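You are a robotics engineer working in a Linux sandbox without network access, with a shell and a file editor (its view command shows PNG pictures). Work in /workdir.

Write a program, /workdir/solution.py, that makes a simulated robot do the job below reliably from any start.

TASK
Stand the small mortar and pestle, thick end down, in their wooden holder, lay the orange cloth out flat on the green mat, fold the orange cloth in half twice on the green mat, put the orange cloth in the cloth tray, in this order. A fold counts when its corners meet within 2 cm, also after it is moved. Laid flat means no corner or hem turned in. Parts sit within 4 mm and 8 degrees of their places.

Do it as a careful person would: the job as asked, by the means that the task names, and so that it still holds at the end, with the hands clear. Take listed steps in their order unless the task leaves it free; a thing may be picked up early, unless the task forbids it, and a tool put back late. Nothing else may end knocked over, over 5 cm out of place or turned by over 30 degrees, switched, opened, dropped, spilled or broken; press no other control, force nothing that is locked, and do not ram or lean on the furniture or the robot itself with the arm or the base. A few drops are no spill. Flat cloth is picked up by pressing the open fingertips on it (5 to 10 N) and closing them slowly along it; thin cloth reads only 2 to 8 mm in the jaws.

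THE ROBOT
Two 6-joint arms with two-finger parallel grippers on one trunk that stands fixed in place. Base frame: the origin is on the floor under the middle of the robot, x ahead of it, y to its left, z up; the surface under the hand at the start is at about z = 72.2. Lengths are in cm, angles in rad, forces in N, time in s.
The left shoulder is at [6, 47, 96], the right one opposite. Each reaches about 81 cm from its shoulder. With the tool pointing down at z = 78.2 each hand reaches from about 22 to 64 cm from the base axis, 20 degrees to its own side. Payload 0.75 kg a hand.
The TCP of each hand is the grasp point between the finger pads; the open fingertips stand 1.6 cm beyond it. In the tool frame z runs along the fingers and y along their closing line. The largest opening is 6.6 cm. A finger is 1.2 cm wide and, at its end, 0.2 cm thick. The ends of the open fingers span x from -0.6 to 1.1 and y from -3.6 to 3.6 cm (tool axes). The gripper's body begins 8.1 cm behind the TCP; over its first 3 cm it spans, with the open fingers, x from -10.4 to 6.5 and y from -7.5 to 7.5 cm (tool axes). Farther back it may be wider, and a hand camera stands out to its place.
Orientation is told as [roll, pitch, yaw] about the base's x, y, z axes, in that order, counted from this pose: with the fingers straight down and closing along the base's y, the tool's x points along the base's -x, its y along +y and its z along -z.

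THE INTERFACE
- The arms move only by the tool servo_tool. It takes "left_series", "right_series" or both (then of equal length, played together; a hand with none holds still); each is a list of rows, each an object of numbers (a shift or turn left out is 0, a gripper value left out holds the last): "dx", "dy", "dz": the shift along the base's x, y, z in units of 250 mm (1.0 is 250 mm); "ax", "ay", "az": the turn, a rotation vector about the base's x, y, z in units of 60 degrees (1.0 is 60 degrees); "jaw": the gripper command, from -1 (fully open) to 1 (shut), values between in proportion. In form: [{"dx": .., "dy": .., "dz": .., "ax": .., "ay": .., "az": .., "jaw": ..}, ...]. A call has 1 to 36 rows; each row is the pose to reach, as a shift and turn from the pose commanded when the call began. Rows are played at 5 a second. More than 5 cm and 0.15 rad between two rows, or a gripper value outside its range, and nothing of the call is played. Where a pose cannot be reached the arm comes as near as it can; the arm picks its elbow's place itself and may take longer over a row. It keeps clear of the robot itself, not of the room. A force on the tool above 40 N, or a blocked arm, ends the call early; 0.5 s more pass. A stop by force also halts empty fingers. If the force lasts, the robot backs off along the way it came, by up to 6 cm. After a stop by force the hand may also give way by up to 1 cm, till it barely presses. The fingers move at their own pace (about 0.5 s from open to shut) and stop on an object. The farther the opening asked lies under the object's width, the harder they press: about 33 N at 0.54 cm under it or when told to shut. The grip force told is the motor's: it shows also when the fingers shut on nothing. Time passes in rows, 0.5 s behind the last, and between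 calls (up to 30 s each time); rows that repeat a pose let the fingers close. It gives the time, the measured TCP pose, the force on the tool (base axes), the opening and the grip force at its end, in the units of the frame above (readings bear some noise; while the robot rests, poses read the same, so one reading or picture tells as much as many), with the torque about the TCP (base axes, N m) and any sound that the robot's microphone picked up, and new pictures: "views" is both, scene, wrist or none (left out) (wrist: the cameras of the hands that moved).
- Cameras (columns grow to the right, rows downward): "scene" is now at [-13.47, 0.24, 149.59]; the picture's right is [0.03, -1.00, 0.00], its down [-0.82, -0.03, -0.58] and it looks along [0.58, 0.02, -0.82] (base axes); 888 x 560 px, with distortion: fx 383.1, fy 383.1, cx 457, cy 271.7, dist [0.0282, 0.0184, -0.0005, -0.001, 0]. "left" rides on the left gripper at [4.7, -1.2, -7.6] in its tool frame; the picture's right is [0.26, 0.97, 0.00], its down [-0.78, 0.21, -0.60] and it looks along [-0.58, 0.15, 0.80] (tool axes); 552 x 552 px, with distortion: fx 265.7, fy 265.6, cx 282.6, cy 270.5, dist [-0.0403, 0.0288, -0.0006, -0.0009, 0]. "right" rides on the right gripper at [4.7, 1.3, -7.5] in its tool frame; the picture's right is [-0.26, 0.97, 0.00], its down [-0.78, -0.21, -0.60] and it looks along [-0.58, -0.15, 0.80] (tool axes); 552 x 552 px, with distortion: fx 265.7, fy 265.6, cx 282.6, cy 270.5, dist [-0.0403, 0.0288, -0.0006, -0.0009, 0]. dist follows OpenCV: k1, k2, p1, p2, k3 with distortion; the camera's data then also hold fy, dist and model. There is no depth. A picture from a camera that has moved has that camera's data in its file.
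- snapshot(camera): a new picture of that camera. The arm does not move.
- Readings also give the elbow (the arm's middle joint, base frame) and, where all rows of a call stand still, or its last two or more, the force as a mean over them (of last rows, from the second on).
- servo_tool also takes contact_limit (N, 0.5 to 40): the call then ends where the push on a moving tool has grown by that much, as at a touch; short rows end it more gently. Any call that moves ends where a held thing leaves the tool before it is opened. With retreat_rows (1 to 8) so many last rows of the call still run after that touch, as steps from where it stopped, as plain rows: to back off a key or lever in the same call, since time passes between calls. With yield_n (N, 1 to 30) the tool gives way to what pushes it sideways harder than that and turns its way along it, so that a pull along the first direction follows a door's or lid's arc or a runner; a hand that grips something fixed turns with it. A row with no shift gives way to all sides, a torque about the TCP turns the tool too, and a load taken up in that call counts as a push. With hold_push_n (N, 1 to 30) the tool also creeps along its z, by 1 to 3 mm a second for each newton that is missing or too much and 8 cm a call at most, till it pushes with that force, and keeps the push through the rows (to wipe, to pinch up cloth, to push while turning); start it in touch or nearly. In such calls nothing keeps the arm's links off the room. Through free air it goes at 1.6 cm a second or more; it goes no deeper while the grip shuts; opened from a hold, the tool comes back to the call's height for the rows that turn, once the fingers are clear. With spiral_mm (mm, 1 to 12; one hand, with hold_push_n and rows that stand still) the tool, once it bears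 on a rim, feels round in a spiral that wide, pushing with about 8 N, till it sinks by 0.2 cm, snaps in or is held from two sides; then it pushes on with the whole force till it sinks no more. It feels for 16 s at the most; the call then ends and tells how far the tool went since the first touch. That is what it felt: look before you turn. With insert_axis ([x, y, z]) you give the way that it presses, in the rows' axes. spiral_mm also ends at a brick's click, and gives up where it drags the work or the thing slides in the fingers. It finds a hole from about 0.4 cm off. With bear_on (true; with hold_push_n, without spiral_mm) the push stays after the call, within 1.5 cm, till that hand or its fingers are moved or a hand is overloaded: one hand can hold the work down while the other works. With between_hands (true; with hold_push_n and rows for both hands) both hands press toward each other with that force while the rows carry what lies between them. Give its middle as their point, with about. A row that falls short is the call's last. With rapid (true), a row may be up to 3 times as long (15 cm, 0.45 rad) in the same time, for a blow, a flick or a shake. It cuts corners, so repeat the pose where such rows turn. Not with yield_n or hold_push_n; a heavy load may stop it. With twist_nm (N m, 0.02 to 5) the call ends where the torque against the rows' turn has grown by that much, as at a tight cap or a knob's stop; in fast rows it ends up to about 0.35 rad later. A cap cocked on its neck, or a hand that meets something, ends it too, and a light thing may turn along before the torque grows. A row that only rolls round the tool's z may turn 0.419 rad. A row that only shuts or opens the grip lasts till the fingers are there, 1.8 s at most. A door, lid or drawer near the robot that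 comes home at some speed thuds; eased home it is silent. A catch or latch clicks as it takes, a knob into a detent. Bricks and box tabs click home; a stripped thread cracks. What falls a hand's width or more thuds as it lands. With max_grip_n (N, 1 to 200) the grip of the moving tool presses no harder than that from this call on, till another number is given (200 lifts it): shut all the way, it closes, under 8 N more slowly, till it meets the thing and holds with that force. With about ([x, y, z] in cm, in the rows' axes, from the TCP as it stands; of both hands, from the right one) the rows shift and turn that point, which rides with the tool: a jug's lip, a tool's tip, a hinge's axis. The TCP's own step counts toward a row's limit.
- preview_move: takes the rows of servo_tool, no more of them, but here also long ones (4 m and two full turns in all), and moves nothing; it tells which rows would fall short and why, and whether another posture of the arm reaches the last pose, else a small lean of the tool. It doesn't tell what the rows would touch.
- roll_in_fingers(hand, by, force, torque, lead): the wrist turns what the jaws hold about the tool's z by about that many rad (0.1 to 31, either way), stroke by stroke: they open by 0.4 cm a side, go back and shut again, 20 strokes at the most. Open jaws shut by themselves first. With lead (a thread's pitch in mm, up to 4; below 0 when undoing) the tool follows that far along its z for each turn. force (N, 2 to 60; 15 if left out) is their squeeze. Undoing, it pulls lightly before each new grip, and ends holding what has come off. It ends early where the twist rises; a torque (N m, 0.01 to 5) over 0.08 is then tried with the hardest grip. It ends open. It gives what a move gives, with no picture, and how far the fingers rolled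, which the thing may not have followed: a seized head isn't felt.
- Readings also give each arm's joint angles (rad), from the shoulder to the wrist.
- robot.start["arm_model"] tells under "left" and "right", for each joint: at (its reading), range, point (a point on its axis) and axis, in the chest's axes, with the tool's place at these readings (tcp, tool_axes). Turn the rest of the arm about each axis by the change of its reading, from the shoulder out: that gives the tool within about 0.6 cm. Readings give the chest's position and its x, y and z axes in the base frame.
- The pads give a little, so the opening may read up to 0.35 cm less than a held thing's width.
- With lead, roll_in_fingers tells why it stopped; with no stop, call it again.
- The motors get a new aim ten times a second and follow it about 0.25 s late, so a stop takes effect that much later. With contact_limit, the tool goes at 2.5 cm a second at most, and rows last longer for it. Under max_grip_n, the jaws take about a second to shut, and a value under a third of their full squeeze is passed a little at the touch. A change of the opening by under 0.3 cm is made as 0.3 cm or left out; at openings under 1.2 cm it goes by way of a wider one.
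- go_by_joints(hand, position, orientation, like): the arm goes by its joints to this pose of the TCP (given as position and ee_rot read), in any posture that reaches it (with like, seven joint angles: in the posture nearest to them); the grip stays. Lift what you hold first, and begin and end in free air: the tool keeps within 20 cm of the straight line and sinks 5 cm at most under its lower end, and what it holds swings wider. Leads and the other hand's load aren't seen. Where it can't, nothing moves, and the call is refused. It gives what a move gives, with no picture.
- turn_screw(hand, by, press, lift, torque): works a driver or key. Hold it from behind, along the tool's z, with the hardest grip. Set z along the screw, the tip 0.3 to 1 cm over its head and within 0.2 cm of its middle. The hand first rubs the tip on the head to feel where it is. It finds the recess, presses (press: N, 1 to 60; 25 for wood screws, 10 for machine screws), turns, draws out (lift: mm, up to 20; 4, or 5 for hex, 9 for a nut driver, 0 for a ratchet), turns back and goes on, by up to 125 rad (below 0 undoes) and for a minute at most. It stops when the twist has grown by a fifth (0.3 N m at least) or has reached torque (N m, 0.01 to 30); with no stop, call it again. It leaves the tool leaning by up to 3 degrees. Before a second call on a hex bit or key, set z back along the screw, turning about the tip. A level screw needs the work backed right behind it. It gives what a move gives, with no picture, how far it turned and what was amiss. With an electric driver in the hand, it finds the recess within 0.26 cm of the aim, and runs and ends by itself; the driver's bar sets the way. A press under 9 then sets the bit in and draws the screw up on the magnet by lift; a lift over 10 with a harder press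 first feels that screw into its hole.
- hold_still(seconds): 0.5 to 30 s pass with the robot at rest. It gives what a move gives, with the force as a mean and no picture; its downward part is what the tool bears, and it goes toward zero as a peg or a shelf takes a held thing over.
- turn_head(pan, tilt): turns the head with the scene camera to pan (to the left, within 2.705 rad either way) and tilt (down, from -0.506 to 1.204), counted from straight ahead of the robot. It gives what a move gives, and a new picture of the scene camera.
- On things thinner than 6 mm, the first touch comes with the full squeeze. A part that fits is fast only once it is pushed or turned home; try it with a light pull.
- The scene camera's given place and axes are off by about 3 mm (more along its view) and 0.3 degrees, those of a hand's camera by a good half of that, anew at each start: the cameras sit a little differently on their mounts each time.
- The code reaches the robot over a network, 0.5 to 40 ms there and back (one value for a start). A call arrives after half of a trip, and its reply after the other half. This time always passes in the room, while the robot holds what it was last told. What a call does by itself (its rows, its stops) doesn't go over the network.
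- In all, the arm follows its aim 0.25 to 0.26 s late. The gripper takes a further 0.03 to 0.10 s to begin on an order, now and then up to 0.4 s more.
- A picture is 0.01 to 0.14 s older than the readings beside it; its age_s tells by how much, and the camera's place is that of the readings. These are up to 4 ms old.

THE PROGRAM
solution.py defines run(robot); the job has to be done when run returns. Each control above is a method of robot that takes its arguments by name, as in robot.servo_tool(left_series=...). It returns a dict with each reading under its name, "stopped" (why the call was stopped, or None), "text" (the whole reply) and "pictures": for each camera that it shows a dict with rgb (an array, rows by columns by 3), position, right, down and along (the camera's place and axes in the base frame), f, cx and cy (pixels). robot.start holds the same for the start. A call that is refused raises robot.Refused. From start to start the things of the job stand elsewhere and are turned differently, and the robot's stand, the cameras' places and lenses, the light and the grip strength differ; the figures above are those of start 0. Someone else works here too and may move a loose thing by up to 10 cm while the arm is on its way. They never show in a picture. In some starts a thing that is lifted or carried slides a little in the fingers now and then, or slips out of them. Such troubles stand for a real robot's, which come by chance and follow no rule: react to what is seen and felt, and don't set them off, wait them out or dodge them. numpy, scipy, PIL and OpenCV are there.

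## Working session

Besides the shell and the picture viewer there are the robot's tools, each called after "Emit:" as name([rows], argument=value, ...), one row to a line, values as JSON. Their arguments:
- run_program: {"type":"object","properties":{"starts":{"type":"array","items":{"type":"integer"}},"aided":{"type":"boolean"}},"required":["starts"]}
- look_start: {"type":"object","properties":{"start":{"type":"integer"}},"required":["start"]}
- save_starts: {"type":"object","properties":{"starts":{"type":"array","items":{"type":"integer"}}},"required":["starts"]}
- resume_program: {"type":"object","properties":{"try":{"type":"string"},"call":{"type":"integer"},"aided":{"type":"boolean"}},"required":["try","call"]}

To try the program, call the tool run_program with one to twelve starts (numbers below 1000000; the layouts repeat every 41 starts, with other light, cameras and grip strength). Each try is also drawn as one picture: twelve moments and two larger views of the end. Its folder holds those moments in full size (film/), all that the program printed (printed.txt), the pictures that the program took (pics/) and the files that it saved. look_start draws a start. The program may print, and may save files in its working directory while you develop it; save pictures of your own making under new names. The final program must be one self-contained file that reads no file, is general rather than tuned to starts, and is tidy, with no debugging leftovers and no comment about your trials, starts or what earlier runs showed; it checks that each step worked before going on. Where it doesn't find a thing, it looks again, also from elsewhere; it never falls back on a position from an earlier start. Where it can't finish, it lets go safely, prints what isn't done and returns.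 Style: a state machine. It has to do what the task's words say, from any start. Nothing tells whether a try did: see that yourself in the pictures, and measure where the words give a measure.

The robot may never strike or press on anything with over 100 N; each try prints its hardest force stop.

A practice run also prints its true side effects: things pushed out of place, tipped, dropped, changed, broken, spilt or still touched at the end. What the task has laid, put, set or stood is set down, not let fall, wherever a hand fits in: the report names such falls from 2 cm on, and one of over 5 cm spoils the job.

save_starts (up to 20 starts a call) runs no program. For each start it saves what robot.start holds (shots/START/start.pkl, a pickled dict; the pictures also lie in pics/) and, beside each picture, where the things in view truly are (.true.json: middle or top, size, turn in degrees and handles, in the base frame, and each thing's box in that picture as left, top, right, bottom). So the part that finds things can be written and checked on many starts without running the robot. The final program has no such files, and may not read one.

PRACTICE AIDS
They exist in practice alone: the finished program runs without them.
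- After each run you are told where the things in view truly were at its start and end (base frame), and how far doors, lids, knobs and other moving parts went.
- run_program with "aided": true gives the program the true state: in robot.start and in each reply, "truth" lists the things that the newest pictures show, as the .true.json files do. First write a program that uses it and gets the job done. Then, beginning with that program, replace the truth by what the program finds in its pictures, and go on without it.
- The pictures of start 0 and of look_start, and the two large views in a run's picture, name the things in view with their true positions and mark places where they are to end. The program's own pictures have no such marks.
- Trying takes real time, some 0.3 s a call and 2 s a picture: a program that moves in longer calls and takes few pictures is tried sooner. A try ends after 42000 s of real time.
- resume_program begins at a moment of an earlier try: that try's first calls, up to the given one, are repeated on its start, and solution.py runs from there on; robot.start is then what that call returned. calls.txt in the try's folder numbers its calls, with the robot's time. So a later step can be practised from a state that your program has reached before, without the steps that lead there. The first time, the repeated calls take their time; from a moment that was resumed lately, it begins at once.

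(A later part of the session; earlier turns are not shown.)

```bash
cd /workdir && wc -l src/*.py dev/*.py && cat src/10_core.py
```

```text
   378 src/10_core.py
   188 src/20_mat.py
    43 src/30_bench.py
   102 src/50_cloth.py
   217 src/60_handle.py
   190 src/80_job.py
    28 dev/a1.py
    36 dev/a2.py
    22 dev/a3.py
    24 dev/a4.py
    18 dev/a5.py
    33 dev/a6.py
    25 dev/e1.py
    55 dev/e10.py
    25 dev/e11.py
     4 dev/e12.py
     3 dev/e13.py
     8 dev/e14.py
    15 dev/e15.py
     6 dev/e16.py
    27 dev/e2.py
    22 dev/e3.py
    13 dev/e4.py
    36 dev/e5.py
    15 dev/e6.py
    55 dev/e7.py
    30 dev/e8.py
    73 dev/e9.py
    77 dev/geo.py
    54 dev/harness.py
    48 dev/lib0.py
    19 dev/mont.py
    17 dev/ocol.py
  1118 dev/sol.py
     8 dev/t.py
    11 dev/tips.py
    25 dev/top.py
    28 dev/vw.py
    20 dev/xcal.py
     9 dev/xcloth.py
    17 dev/xfilm.py
    32 dev/xjob.py
    34 dev/xscoop.py
    29 dev/xtrial.py
  3237 total
import cv2
import numpy as np
from scipy.ndimage import gaussian_filter1d
from scipy.optimize import least_squares
from scipy.spatial.transform import Rotation

cv2.setNumThreads(1)

# Lengths are in cm and angles in rad, in the base frame.
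MAT_Z = 72.2
TABLE_Z = 72.0
MAT_HALF = np.array([20.0, 21.0])
MAT_LINE_INSET = 0.85
DECK_X = 18.0
DECK_Z = 84.3

HANDS = ("left", "right")
SIDE = {"left": 1.0, "right": -1.0}
OTHER = {"left": "right", "right": "left"}
FULL_OPENING = 6.6
FINGERTIP = np.array([0.3, 0.0, 1.6])
FINGER_OUTLINE = np.array([[0.53, 4.5, 1.6], [0.84, 3.3, 1.6], [-0.15, 3.3, 1.6], [-1.46, 4.0, 1.6]])
FINGERS_DOWN = np.diag([-1.0, 1.0, -1.0])
JOINT_FRICTION = np.array([0.0012, 0.005, 0.008, 0.003, 0.003, 0.002])
SHOULDER_FRICTION_PER_CM = 0.00017
SHOULDER_SAG_PER_CM = 0.0003
ROW_TIME = 0.2
ROW_FIELDS = ("dx", "dy", "dz", "ax", "ay", "az", "jaw")
ROW_UNITS = np.repeat([25.0, np.pi / 3, -FULL_OPENING / 2], [3, 3, 1])
MAX_ROWS = 36


class Trouble(Exception):
    """A step did not come out as intended."""


# ---------------------------------------------------------------- geometry

def turn(vector):
    return cv2.Rodrigues(np.asarray(vector, float))[0]


def turn_between(new, old):
    return Rotation.from_matrix(new @ old.T).as_rotvec()


def norm(vectors):
    return np.linalg.norm(vectors, axis=-1)


def unit(vectors):
    return vectors / (norm(vectors)[..., None] + 1e-9)


def heading(angle):
    return np.stack([np.cos(angle), np.sin(angle)], -1)


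def bearing(vectors):
    return np.arctan2(vectors[..., 1], vectors[..., 0])


def left_of(vectors):
    return np.stack([-vectors[..., 1], vectors[..., 0]], -1)


def turned(vectors, angle):
    return vectors * np.cos(angle) + left_of(vectors) * np.sin(angle)


def wrap(angle, period=2 * np.pi):
    return (angle + period / 2) % period - period / 2


def pose(xy, z, yaw=0.0, lean=(0.0, 0.0)):
    """Place of the point between the fingertips, yaw, and the way the fingers lean from straight down."""
    return np.array([xy[0], xy[1], z, yaw, lean[0], lean[1]], float)


def raised(base, by):
    return base + pose((0, 0), by)


def shifted(base, by, lean=(0.0, 0.0)):
    return base + pose(by, 0, 0, lean)


def backed_off(base, by):
    return base - by * np.r_[tool_axes(base)[:, 2], 0, 0, 0]


def tool_axes(hand_pose):
    return turn([hand_pose[5], -hand_pose[4], 0]) @ turn([0, 0, hand_pose[3]]) @ FINGERS_DOWN


# ---------------------------------------------------------------- cameras and arms

class View:
    """A picture with the best known pose of its camera."""

    def __init__(self, picture):
        self.rgb = np.ascontiguousarray(picture["rgb"])
        self.place = np.array(picture["position"], float)
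        axes = np.column_stack([picture["right"], picture["down"], picture["along"]])
        self.axes = Rotation.from_matrix(axes).as_matrix()
        self.focal = np.array([picture["f"], picture.get("fy", picture["f"])], float)
        self.middle = np.array([picture["cx"], picture["cy"]], float)
        self.distortion = np.array(picture.get("dist", np.zeros(5)), float)
        self.tool = None

    def rays(self, pixels):
        """Directions through pixels, in the camera's axes."""
        ideal = (np.asarray(pixels, float).reshape(-1, 1, 2) - self.middle) / self.focal
        flat = cv2.undistortPoints(ideal, np.eye(3), self.distortion).reshape(-1, 2)
        return np.column_stack([flat, np.ones(len(flat))])

    def on_plane(self, pixels, z):
        rays = self.rays(pixels) @ self.axes.T
        return self.place[:2] + rays[:, :2] * ((z - self.place[2]) / np.minimum(rays[:, 2], -1e-3))[:, None]

    def pixels(self, points):
        local = (np.asarray(points, float) - self.place) @ self.axes
        depth = np.maximum(local[..., 2], 1e-3)
        x, y = np.clip(local[..., 0] / depth, -3, 3), np.clip(local[..., 1] / depth, -3, 3)
        k1, k2, p1, p2, k3 = self.distortion
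        r2 = x * x + y * y
        radial = 1 + r2 * (k1 + r2 * (k2 + r2 * k3))
        u = x * radial + 2 * p1 * x * y + p2 * (r2 + 2 * x * x)
        v = y * radial + p1 * (r2 + 2 * y * y) + 2 * p2 * x * y
        return np.stack([u, v], -1) * self.focal + self.middle


class Arm:
    """Kinematics of one arm, with the faults that make it differ from its readings."""

    # Joint offsets, base shift, base tilt, link stretch, camera shift, camera turn.
    FAULT_SPREAD = np.repeat([0.04, 0.25, 0.005, 0.12, 0.2, 0.003], [6, 3, 2, 2, 3, 3])
    NO_FAULTS = np.zeros(len(FAULT_SPREAD))

    def __init__(self, hand, start):
        model = start["arm_model"][hand]
        chest = np.array(start["chest position"], float)
        self.hand = hand
        self.used = [i for i, axis in enumerate(model["axis"]) if any(axis)]
        self.axis = unit(np.array(model["axis"], float)[self.used])
        self.point = np.array(model["point"], float)[self.used] + chest
        self.at = np.array(model["at"], float)[self.used]
        self.limits = np.array(model["range"], float)[self.used]
        self.tcp = np.array(model["tcp"], float) + chest
        self.axes = Rotation.from_matrix(np.array(model["tool_axes"], float).T).as_matrix()
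        self.shoulder = self.point[1]
        self.faults = self.NO_FAULTS.copy()
        self.drift = np.zeros(6)
        self.read(start)
        camera = View(start["pictures"][hand])
        place, axes, _ = self.chain(self.joints, self.NO_FAULTS)
        self.mount = axes.T @ (camera.place - place), axes.T @ camera.axes
        self.goal = self.measured(0.0)
        self.opening = FULL_OPENING
        self.anchor(self.joints)

    def chain(self, joints, faults):
        """TCP, tool axes and Jacobian."""
        axes, shift = np.eye(3), np.zeros(3)
        hinges, pivots = np.empty((6, 3)), np.empty((6, 3))
        for i, angle in enumerate(joints + faults[:6] - self.at):
            hinges[i], pivots[i] = axes @ self.axis[i], axes @ self.point[i] + shift
            axes = axes @ turn(self.axis[i] * angle)
            shift = pivots[i] - axes @ self.point[i]
        place = axes @ self.tcp + shift
        jacobian = np.vstack([np.cross(hinges, place - pivots).T, hinges.T])
        place = place + faults[11:13] @ unit(pivots[[2, 4]] - pivots[[1, 2]])
        tilt = turn([faults[9], faults[10], 0])
        return pivots[0] + faults[6:9] + tilt @ (place - pivots[0]), tilt @ axes @ self.axes, jacobian

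    def solve(self, place, axes, joints, faults):
        """Joint angles near the given ones for a tool pose."""
        weight = np.repeat([1.0, 20.0], 3)
        for _ in range(40):
            at, now, jacobian = self.chain(joints, faults)
            miss = np.r_[place - at, turn_between(axes, now)] * weight
            if norm(miss) < 0.01:
                break
            jacobian = jacobian * weight[:, None]
            step = np.linalg.solve(jacobian.T @ jacobian + 0.5 * np.eye(6), jacobian.T @ miss)
            joints = joints + step / max(1.0, np.abs(step).max() / 0.3)
        return joints, norm(miss)

    def joints_for(self, hand_pose, near):
        axes = tool_axes(hand_pose)
        joints, miss = self.solve(hand_pose[:3] - axes @ FINGERTIP, axes, near, self.faults)
        if miss > 0.3 or np.any(joints < self.limits[:, 0]) or np.any(joints > self.limits[:, 1]):
            raise Trouble(f"the {self.hand} hand cannot reach {hand_pose.round(1)}")
        return joints

    def reaches(self, hand_pose):
        """Whether the arm is neither stretched, nor at the shoulder's end, nor straight at the wrist in this pose."""
        upper, fore = norm(self.point[[2, 4]] - self.point[[1, 2]])
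        fingers = tool_axes(hand_pose)[:, 2]
        wrist = hand_pose[:3] - (norm(self.tcp - self.point[4]) + FINGERTIP[2]) * fingers - self.shoulder
        span = norm(wrist)
        if span > upper + fore - 2.2:
            return False
        rise = np.arcsin(wrist[2] / span)
        rise += np.arccos(np.clip((upper ** 2 + span ** 2 - fore ** 2) / (2 * upper * span), -1, 1))
        forearm = unit(wrist - upper * np.r_[np.cos(rise) * unit(wrist[:2]), np.sin(rise)])
        across = np.r_[left_of(unit(wrist[:2])), 0]
        return rise > 0.21 and np.cross(across, forearm) @ fingers + 0.6 * abs(across @ fingers) > 0.2

    def can_take(self, hand_pose):
        """Whether the arm comes to this pose in its usual posture, clear of the joints' ends."""
        if not self.reaches(hand_pose):
            return False
        swing = -SIDE[self.hand] * bearing(self.outward(hand_pose))
        usual = np.array([swing, 0.6, 1.5, 0.0, 0.9, swing + SIDE[self.hand] * hand_pose[3]])
        try:
            joints = self.joints_for(hand_pose, usual)
        except Trouble:
            return False
        return abs(joints[3]) < 2.0 and 0.15 < joints[4] < self.limits[4, 1] - 0.1 and abs(joints[5]) < 2.9

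    def outward(self, xy):
        return unit(np.asarray(xy[:2], float) - self.shoulder[:2])

    def within_reach(self, hand_pose):
        """The pose with the fingers leaning away from the shoulder, or toward it, as far as the reach calls for."""
        for lean in sorted(0.03 * np.arange(-25, 40), key=abs):
            leaning = shifted(hand_pose, (0, 0), lean * self.outward(hand_pose))
            if self.reaches(leaning):
                return leaning
        raise Trouble(f"the {self.hand} hand cannot reach {hand_pose[:3].round(1)}")

    def read(self, reply):
        axes = Rotation.from_euler("xyz", reply[self.hand + "_ee_rot"]).as_matrix() @ FINGERS_DOWN
        joints = np.array(reply[self.hand + "_joint angles"], float)[self.used]
        self.joints, _ = self.solve(np.array(reply[self.hand + "_position"]), axes, joints, self.NO_FAULTS)
        self.width = reply[self.hand + "_grip_width"]
        self.force = np.array(reply[self.hand + "_contact_force"], float)

    def measured(self, near_yaw=None):
        """The pose that the hand has truly come to."""
        near_yaw = self.goal[3] if near_yaw is None else near_yaw
        place, axes, _ = self.chain(self.joints, self.faults)
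        tip = place + axes @ FINGERTIP
        lean = unit(axes[:2, 2]) * np.arccos(np.clip(-axes[2, 2], -1, 1))
        upright = turn([-lean[1], lean[0], 0]) @ axes @ FINGERS_DOWN
        return pose(tip, tip[2], near_yaw + wrap(bearing(upright[:, 0]) - near_yaw), lean)

    def camera(self, joints, faults):
        place, axes, _ = self.chain(joints, faults)
        return place + axes @ (self.mount[0] + faults[13:16]), axes @ turn(faults[16:19]) @ self.mount[1]

    def lag(self, joints):
        """How far friction and weight keep each joint from its command."""
        place, axes, _ = self.chain(joints, self.NO_FAULTS)
        lever = norm((place - 15 * axes[:, 2] - self.shoulder)[:2]) * np.eye(6)[1]
        return JOINT_FRICTION + SHOULDER_FRICTION_PER_CM * lever, SHOULDER_SAG_PER_CM * lever

    def command(self, joints):
        """The pose to command for the arm to come to these joints."""
        friction, sag = self.lag(joints)
        return self.chain(joints + friction * self.drift - sag, self.NO_FAULTS)[:2]

    def anchor(self, wanted):
        """Takes it that the arm, sent to the wanted joints, has come to rest in free air."""
        self.drift = np.clip(self.drift + (wanted - self.joints) / self.lag(self.joints)[0], -1, 1)
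        self.aim = self.command(self.joints)

    def halt(self):
        """After a stop the robot commands the pose that it measures."""
        self.goal = self.measured()
        self.aim = self.chain(self.joints, self.NO_FAULTS)[:2]

    def commands(self, poses, pressing=False):
        joints = self.joints
        for hand_pose in poses:
            before, joints = joints, self.joints_for(hand_pose, joints)
            if not pressing:
                self.drift = np.clip(self.drift + (joints - before) / 0.001, -1, 1)
            yield self.command(joints)


class Rig:
    """Moves the hands through true poses and takes pictures."""

    def __init__(self, robot):
        self.robot = robot
        self.arms = {hand: Arm(hand, robot.start) for hand in HANDS}
        self.scene_shift = np.zeros(3)

    def look(self, camera):
        reply = self.robot.snapshot(camera=camera)
        view = View(reply["pictures"][camera])
        if camera == "scene":
            view.place += self.scene_shift
        else:
            arm = self.arms[camera]
            if camera + "_position" in reply:
                arm.read(reply)
            view.place, view.axes = arm.camera(arm.joints, arm.faults)
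            view.tool = arm.chain(arm.joints, arm.faults)[:2]
        return view

    def move(self, paths, speed=20.0, openings=None, touching=False, least_time=0.0, **options):
        """Takes hands through their waypoints together; returns why it was stopped, or None."""
        paths = {hand: np.vstack([self.arms[hand].goal, path]) for hand, path in paths.items()}
        longest = max(map(len, paths.values()))
        paths = {hand: np.pad(path, ((0, longest - len(path)), (0, 0)), "edge") for hand, path in paths.items()}
        steps = np.array([np.diff(path, axis=0) for path in paths.values()])
        spans = np.maximum(norm(steps[..., :3]) / speed, norm(steps[..., 3:]) / 0.62).max(0) + 1e-6
        knots = np.r_[0, np.cumsum(spans)]
        count = int(np.ceil(max(knots[-1] + min(knots[-1], 0.4), least_time) / ROW_TIME))
        pace = np.minimum(np.minimum(np.arange(1, count + 1), np.arange(count, 0, -1)), 3)
        times = np.cumsum(pace) / pace.sum() * knots[-1]
        tracks = {}
        for hand, path in paths.items():
            poses = np.column_stack([np.interp(times, knots, column) for column in path.T])
            arm = self.arms[hand]
            widths = np.linspace(arm.opening, (openings or {}).get(hand, arm.opening), count + 1)[1:]
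            tracks[hand] = [(*aim, width) for aim, width in zip(arm.commands(poses, "hold_push_n" in options), widths)]
        stopped = self.play(tracks, **options)
        for hand, path in paths.items():
            arm = self.arms[hand]
            if not stopped:
                arm.goal = path[-1]
                if not touching:
                    arm.anchor(arm.joints_for(arm.goal, arm.joints))
        return stopped

    def play(self, tracks, **options):
        """Sends tracks of (place, axes, opening) in as many calls and rows as the robot's limits ask for."""
        arms = [self.arms[hand] for hand in tracks]
        ahead = list(zip(*tracks.values()))
        while ahead:
            rows = [np.array([np.r_[np.zeros(6), arm.opening] for arm in arms])]
            while ahead and len(rows) <= MAX_ROWS - 3 and norm(rows[-1][:, 3:6]).max() < 2.6:
                reached = ahead.pop(0)
                row = np.array([np.r_[place - arm.aim[0], turn_between(axes, arm.aim[1]), opening]
                                for arm, (place, axes, opening) in zip(arms, reached)])
                step = row - rows[-1]
                parts = 1 + int(max(norm(step[:, :3]).max() / 4.9, norm(step[:, 3:6]).max() / 0.147))
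                rows += list(np.linspace(rows[-1], row, parts + 1)[1:])
            values = np.array(rows[1:]) / ROW_UNITS + np.eye(7)[6]
            reply = self.robot.servo_tool(**options, **{
                arm.hand + "_series": [dict(zip(ROW_FIELDS, row)) for row in values[:, i].tolist()]
                for i, arm in enumerate(arms)})
            for arm, (place, axes, opening) in zip(arms, reached):
                arm.aim, arm.opening = (place, axes), opening
            for arm in self.arms.values():
                arm.read(reply)
            if reply["stopped"] or "out of reach" in reply["text"]:
                for arm in arms:
                    arm.halt()
                return reply["stopped"] or "a hand fell short"
        return None

    def grip(self, openings, steps=1, **options):
        """Moves only the fingers."""
        tracks = {}
        for hand, opening in openings.items():
            arm = self.arms[hand]
            tracks[hand] = [(*arm.aim, width) for width in np.linspace(arm.opening, opening, steps + 1)[1:]]
        return self.play(tracks, **options)

    def settle(self, hands, within=0.15):
        """Works off what is left between the hands and their goals."""
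        for _ in range(4):
            off = [hand for hand in hands if norm((self.arms[hand].measured() - self.arms[hand].goal)[:3]) > within]
            if not off:
                return
            self.move({hand: self.arms[hand].goal for hand in off})

    def wait(self, seconds):
        reply = self.robot.hold_still(seconds=seconds)
        for arm in self.arms.values():
            arm.read(reply)
```

```bash
cd /workdir && cat src/20_mat.py src/30_bench.py src/50_cloth.py
```

```text
# ---------------------------------------------------------------- pictures

def disk(radius):
    return cv2.getStructuringElement(cv2.MORPH_ELLIPSE, (2 * radius + 1, 2 * radius + 1))


def sample(image, pixels, method=cv2.INTER_LINEAR):
    """Values of an image at any array of pixels; zero outside it."""
    flat = np.asarray(pixels, np.float32).reshape(-1, 2)
    padded = np.pad(flat, ((0, -len(flat) % 256), (0, 0))).reshape(-1, 256, 2)
    values = cv2.remap(image, padded, None, method).reshape((-1,) + image.shape[2:])
    return values[:len(flat)].reshape(np.shape(pixels)[:-1] + image.shape[2:])


def channels(view, blur=0.8):
    return cv2.split(cv2.GaussianBlur(view.rgb.astype(np.float32), (0, 0), blur) + 4)


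def outlines(mask, least_area):
    """Outer outlines of a mask's parts, the largest first."""
    found = cv2.findContours(mask.astype(np.uint8), cv2.RETR_EXTERNAL, cv2.CHAIN_APPROX_NONE)[0]
    return [part[:, 0] for part in sorted(found, key=cv2.contourArea, reverse=True)
            if cv2.contourArea(part) > least_area]


def fit_line(points):
    """A point on, and the direction of, the line that most of the points follow."""
    line = cv2.fitLine(np.asarray(points, np.float32), cv2.DIST_L1, 0, 0.001, 0.001).ravel().astype(float)
    return line[2:], line[:2]


def crossing(first, second):
    normals = left_of(np.array([first[1], second[1]]))
    return np.linalg.lstsq(normals, [normals[0] @ first[0], normals[1] @ second[0]], rcond=None)[0]


# ---------------------------------------------------------------- the mat, and calibration on it

MAT_NORMALS = np.array([[0, -1], [1, 0], [0, 1], [-1, 0]], float)


def green_mask(view):
    red, green, blue = channels(view)
    mask = ((green > 1.2 * red) & (green > 0.93 * blue) & (green > 35)).astype(np.uint8)
    return cv2.morphologyEx(cv2.morphologyEx(mask, cv2.MORPH_CLOSE, disk(5)), cv2.MORPH_OPEN, disk(4))


def find_mat(view):
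    """Middle and yaw of the mat from its far edge and sides, as the deck may hide its near edge."""
    for outline in outlines(green_mask(view), 3000):
        points = view.on_plane(outline, MAT_Z)
        yaw = wrap(np.radians(cv2.minAreaRect(points.astype(np.float32))[2]), np.pi / 2)
        ahead, across = points @ heading(yaw), points @ left_of(heading(yaw))
        if abs(np.ptp(across) - 2 * MAT_HALF[1]) < 3 and 25 < np.ptp(ahead) < 2 * MAT_HALF[0] + 3:
            middle = (ahead.max() - MAT_HALF[0]) * heading(yaw)
            return np.r_[middle + (across.max() + across.min()) / 2 * left_of(heading(yaw)), yaw]
    return None


def mat_corners(mat, inset):
    local = (MAT_HALF - inset) * np.array([[-1, -1], [1, -1], [1, 1], [-1, 1]])
    return mat[:2] + local @ turn([0, 0, mat[2]])[:2, :2].T


def line_peak(offsets, profile, scale):
    """Where the white line lies in a brightness profile across the mat's edge; scale is pixels per cm."""
    ground = np.interp(-1.3 * scale - 3, offsets, profile)
    if ground < 25 or profile[offsets > 3].min() < 1.2 * ground:
        return None
    for i in np.nonzero((offsets > -1.3 * scale - 2) & (offsets < -0.6 * scale + 2))[0]:
        top = profile[i]
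        if profile[i - 1] < top >= profile[i + 1] and top > 1.12 * ground:
            dip = profile[i:i + int(4 * scale)].min()
            if top - dip > 0.35 * (top - ground):
                weights = profile - (top + max(ground, dip)) / 2
                run = np.cumsum(weights <= 0)
                return np.average(offsets, weights=np.where(run == run[i], np.maximum(weights, 0), 0))
    return None


def mat_lines(view, mat):
    """The white border lines in a picture: for each side seen, its number and two rays onto it."""
    grey = sum(channels(view, 0.5)) / 3
    offsets = np.arange(-26, 7.01, 0.25)
    marks = [[] for _ in MAT_NORMALS]
    for outline in outlines(green_mask(view), 600):
        points = gaussian_filter1d(outline.astype(float), 3, axis=0, mode="wrap")
        along = unit(np.roll(points, -4, 0) - np.roll(points, 4, 0))[::4]
        points, out = points[::4], left_of(along)
        here = view.on_plane(points, MAT_Z)
        normal = left_of(unit(view.on_plane(points + along, MAT_Z) - here))
        pitch = ((view.on_plane(points + out, MAT_Z) - here) * normal).sum(1)
        facing = normal * np.sign(pitch)[:, None] @ turn([0, 0, mat[2]])[:2, :2] @ MAT_NORMALS.T
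        profiles = np.mean([sample(grey, (points + k * along)[:, None] + out[:, None] * offsets[:, None],
                                   cv2.INTER_CUBIC) for k in range(-2, 3)], 0)
        for i in np.nonzero((facing.max(1) > 0.93) & (np.abs(pitch) > 1 / 18) & (np.abs(pitch) < 1 / 2.2))[0]:
            offset = line_peak(offsets, profiles[i], 1 / abs(pitch[i]))
            if offset is not None:
                marks[facing[i].argmax()].append(points[i] + offset * out[i])
    lines = []
    for side, pixels in enumerate(marks):
        if len(pixels) >= 8:
            flat = view.rays(pixels)[:, :2] * view.focal[0]
            origin, way = fit_line(flat)
            spread = ((flat - origin) @ way)[np.abs((flat - origin) @ left_of(way)) < 0.6]
            if len(spread) >= max(8, 0.6 * len(pixels)):
                ends = origin + np.percentile(spread, [10, 90])[:, None] * way
                lines.append((side, np.column_stack([ends, [view.focal[0]] * 2])))
    return lines


def fingertip_corners(brightness, outline):
    """Snaps a finger's predicted outline to the picture and returns the two corners of its tip."""
    for reach in (12, 5, 3):
        offsets = np.arange(-reach, reach + 0.01, 0.25)
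        lines = []
        for start, end in zip(outline, outline[1:]):
            way = unit(end - start)
            out = left_of(way) * np.sign(left_of(way) @ (start + end - 2 * outline.mean(0)))
            points = start + np.linspace(0.25, 0.75, 9)[:, None] * (end - start)
            profiles = sample(brightness, points[:, None] + out * offsets[:, None], cv2.INTER_CUBIC)
            edge = offsets[np.gradient(np.log(profiles + 20), axis=1).argmax(1)]
            lines.append((start + np.median(edge) * out, way) if reach > 5 else fit_line(points + out * edge[:, None]))
        corners = np.array([crossing(lines[0], lines[1]), crossing(lines[1], lines[2])])
        outline = outline + (corners - outline[1:3])[[0, 0, 1, 1]]
    return outline[1:3]


class Calibration:
    """Fits both arms' faults and the mat's pose to the mat's lines and the fingertips in hand pictures."""

    def __init__(self, rig, mat):
        self.rig = rig
        self.mat = self.first_mat = mat
        self.sightings = []
        self.fingertips = {hand: [] for hand in HANDS}

    def add(self, hand, view):
        """Notes what a picture just taken shows; returns the number of lines in it."""
        arm = self.rig.arms[hand]
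        lines = mat_lines(view, self.mat)
        if lines:
            self.sightings.append((hand, arm.joints, lines))
        if arm.width > FULL_OPENING - 0.05:
            place, axes = view.tool
            brightness = np.max(channels(view), 0)
            corners = [fingertip_corners(brightness, view.pixels(place + FINGER_OUTLINE * (1, side, 1) @ axes.T))
                       for side in (1, -1)]
            self.fingertips[hand].append(view.rays(np.vstack(corners)) * view.focal[0])
        return len(lines)

    def unpack(self, values):
        faults = dict(zip(HANDS, values[3:].reshape(2, -1) * Arm.FAULT_SPREAD))
        return self.first_mat + values[:3] * (0.8, 0.8, 0.01), faults

    def misses(self, values):
        """Pixels between what the pictures show and what these values predict."""
        mat, faults = self.unpack(values)
        corners = np.column_stack([mat_corners(mat, MAT_LINE_INSET), [MAT_Z] * 4])
        misses = []
        for hand, joints, lines in self.sightings:
            place, axes = self.rig.arms[hand].camera(joints, faults[hand])
            planes = np.cross(corners - place, np.roll(corners, -1, 0) - place) @ axes
            misses += [rays @ planes[side] / norm(planes[side, :2]) for side, rays in lines]
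        tips = np.vstack([FINGER_OUTLINE[1:3], FINGER_OUTLINE[1:3] * (1, -1, 1)])
        for hand, seen in self.fingertips.items():
            if seen:
                mount, rays = self.rig.arms[hand].mount, np.median(seen, 0)
                local = (tips - mount[0] - faults[hand][13:16]) @ turn(faults[hand][16:19]) @ mount[1]
                misses.append((local[:, :2] / local[:, 2:] * rays[:, 2:] - rays[:, :2]).ravel() / 2)
        return np.concatenate(misses)

    def fit(self):
        """Updates the arms and the mat; returns the typical miss in pixels."""
        def residuals(values):
            misses = self.misses(values) / 0.5
            return np.r_[misses / (1 + (misses / 2) ** 2) ** 0.25, values]

        start = np.r_[(self.mat - self.first_mat) / (0.8, 0.8, 0.01),
                      np.ravel([self.rig.arms[hand].faults / Arm.FAULT_SPREAD for hand in HANDS])]
        values = least_squares(residuals, start, max_nfev=20, ftol=1e-3).x
        self.mat, faults = self.unpack(values)
        for hand in HANDS:
            self.rig.arms[hand].faults = faults[hand]
        self.rig.scene_shift = np.r_[self.mat[:2] - self.first_mat[:2], 0]
        return np.percentile(np.abs(self.misses(values)), 80)


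# ---------------------------------------------------------------- room for the hands

def hand_points(hand_pose, opening):
    """Points on the outside of a hand: fingers, rail, camera and the bracket opposite it."""
    half = opening / 2
    side = [(x, half + 0.3, 1.6) for x in (-0.5, 1.1)] + [(x, half + 0.9, -1.0) for x in (-1.0, 1.3)]
    side += [(x, half + 2.2, -7.0) for x in (-1.5, 1.5)] + [(x, 7.5, z) for x in (-2, 2) for z in (-8.1, -10)]
    side += [(6.5, 3, -8.1), (5.5, 3, -6.8), (6.5, 3, -12), (-10.4, 2.5, -9), (-10.4, 2.5, -13), (-6, 2.5, -9)]
    points = np.vstack([side, np.array(side) * (1, -1, 1)])
    return hand_pose[:3] + (points - FINGERTIP) @ tool_axes(hand_pose).T


def hands_apart(poses):
    first, second = (hand_points(hand_pose, FULL_OPENING) for hand_pose in poses)
    return norm(first[:, None] - second).min() > 4.5 and (first.mean(0) - second.mean(0))[:2] @ (poses[0] - poses[1])[:2] > 0


class Bench:
    """What is known to stand on the table, as boxes of middle, yaw, half sizes and top."""

    def __init__(self, mat):
        self.mat = mat
        self.boxes = {"mat": (mat[:2], mat[2], MAT_HALF, 0.0)}

    def covers(self, name, xy, margin):
        middle, yaw, half, _ = self.boxes[name]
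        local = (np.asarray(xy)[..., :2] - middle) @ turn([0, 0, yaw])[:2, :2]
        return np.all(np.abs(local) < np.add(half, margin), -1)

    def has_room(self, hand_pose, opening, ignoring=()):
        points = hand_points(hand_pose, opening)
        x, _, z = points.T
        blocked = (x < DECK_X) & (z < DECK_Z) | (x > self.mat[0] + MAT_HALF[0] + 4)
        for name, box in self.boxes.items():
            if name not in ignoring:
                blocked |= self.covers(name, points, 0.7) & (z < box[3] + 0.7)
        return not blocked.any()


def parked(hand):
    return pose((28, 44 * SIDE[hand]), 98, -0.3 * SIDE[hand])


# ---------------------------------------------------------------- seeing the cloth

CLOTH_SIDE = 30.0
OUTLINE_STEP = 0.25


def warmth(view):
    """How orange each pixel is: below zero on the mat, about zero on grey, and -1 where it is as dark as a finger."""
    red, green, blue = channels(view)
    warm = np.log(red * red / (green * blue)).astype(np.float32)
    vivid = red[(warm > 0.9) & (red > 110)]
    level = np.median(vivid) if len(vivid) > 200 else 180.0
    return np.where((warm < 0) | (red > level * np.interp(warm, (0.5, 1.5), (0.7, 0.4))), np.maximum(warm, -0.9), -1)


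def resampled(points):
    """A closed outline, counter-clockwise, in even steps."""
    points = np.vstack([points, points[:1]])
    if cv2.contourArea(points.astype(np.float32), True) < 0:
        points = points[::-1]
    run = np.r_[0, np.cumsum(norm(np.diff(points, axis=0)))]
    return np.column_stack([np.interp(np.arange(0, run[-1], OUTLINE_STEP), run, column) for column in points.T])


def cloth_outline(view, bench, around=None, z=MAT_Z + 0.2):
    """Outline of the largest orange patch on the table, or round one place, as if it lay at the given height."""
    middle, half, step = (bench.mat[:2] + (1, 7), (26, 53), 0.2) if around is None else (around, (8, 8), 0.1)
    xs, ys = (np.arange(-half[i], half[i], step) + middle[i] for i in (0, 1))
    grid = np.stack(np.meshgrid(xs, ys, [z]), -1)[:, :, 0]
    mask = sample(warmth(view), view.pixels(grid)) > np.where(bench.covers("mat", grid, -1.5), 0.15, 0.52)
    mask &= ~bench.covers("holder", grid, 1.5)
    found = outlines(cv2.morphologyEx(mask.astype(np.uint8), cv2.MORPH_CLOSE, disk(2)), 10 / step ** 2)
    if not found:
        return None
    return resampled(gaussian_filter1d(found[0] * step + (xs[0], ys[0]), 1, axis=0, mode="wrap"))


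def area_of(outline):
    return cv2.contourArea(outline.astype(np.float32))


def inner_angles(outline, reach=4.0):
    steps = int(reach / OUTLINE_STEP)
    return (bearing(np.roll(outline, steps, 0) - outline) - bearing(np.roll(outline, -steps, 0) - outline)) % (2 * np.pi)


def tips_of(outline):
    """Indices of the outline's pointed places."""
    angles = gaussian_filter1d(inner_angles(outline, 3.0), 1, mode="wrap")
    sharpest = np.min([np.roll(angles, k) for k in range(-8, 9)], 0)
    return np.nonzero((angles <= sharpest) & (angles < 2.6))[0]


def straight_sides(outline):
    """Straight stretches between tips: their ends, the angles there, and how far they bulge."""
    angles, tips = inner_angles(outline), tips_of(outline)
    for first in tips:
        for second in tips:
            ends = outline[[first, second]]
            between = np.roll(outline, -first, 0)[:(second - first) % len(outline) + 1]
            bulge = np.abs((between - ends[0]) @ left_of(unit(ends[1] - ends[0]))).max()
            if norm(ends[1] - ends[0]) > 15 and bulge < 2.5:
                yield ends, angles[[first, second]], bulge


def rectangle_of(outline):
    """Near right, far right, far left and near left corner of the four lines that an outline follows."""
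    angle = wrap(np.radians(cv2.minAreaRect(outline.astype(np.float32))[2]), np.pi / 2)
    lines = []
    for normal in turned(MAT_NORMALS, angle):
        out, along = outline @ normal, outline @ left_of(normal)
        central = np.abs(2 * along - along.max() - along.min()) < 0.8 * np.ptp(along)
        lines.append(fit_line(outline[central & (out > out.max() - 0.3 * np.ptp(out))]))
    return np.array([crossing(lines[i - 1], lines[i]) for i in range(4)])


def side_lengths(corners):
    return norm(np.roll(corners, -1, 0) - corners)


def forward_of(corners):
    return unit(corners[1] + corners[2] - corners[0] - corners[3])


def depth_inside(outline, points):
    contour = outline.astype(np.float32)
    return np.array([cv2.pointPolygonTest(contour, point, True) for point in np.asarray(points, float).tolist()])


def tip_near(view, bench, xy):
    """The cloth's tip near a place, seen from close by."""
    outline = cloth_outline(view, bench, xy)
    tips = [] if outline is None else [i for i in tips_of(outline) if norm(outline[i] - xy) < 4]
    if not tips:
        raise Trouble("the cloth is not where it was")
    angles = inner_angles(outline)
    best = min(tips, key=lambda i: norm(outline[i] - xy) + 2 * angles[i])
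    sides = [fit_line(np.roll(outline, -best, 0)[way * np.arange(4, 15)]) for way in (1, -1)]
    sharp = crossing(*sides)
    return sharp if norm(sharp - outline[best]) < 1.0 else outline[best]
```

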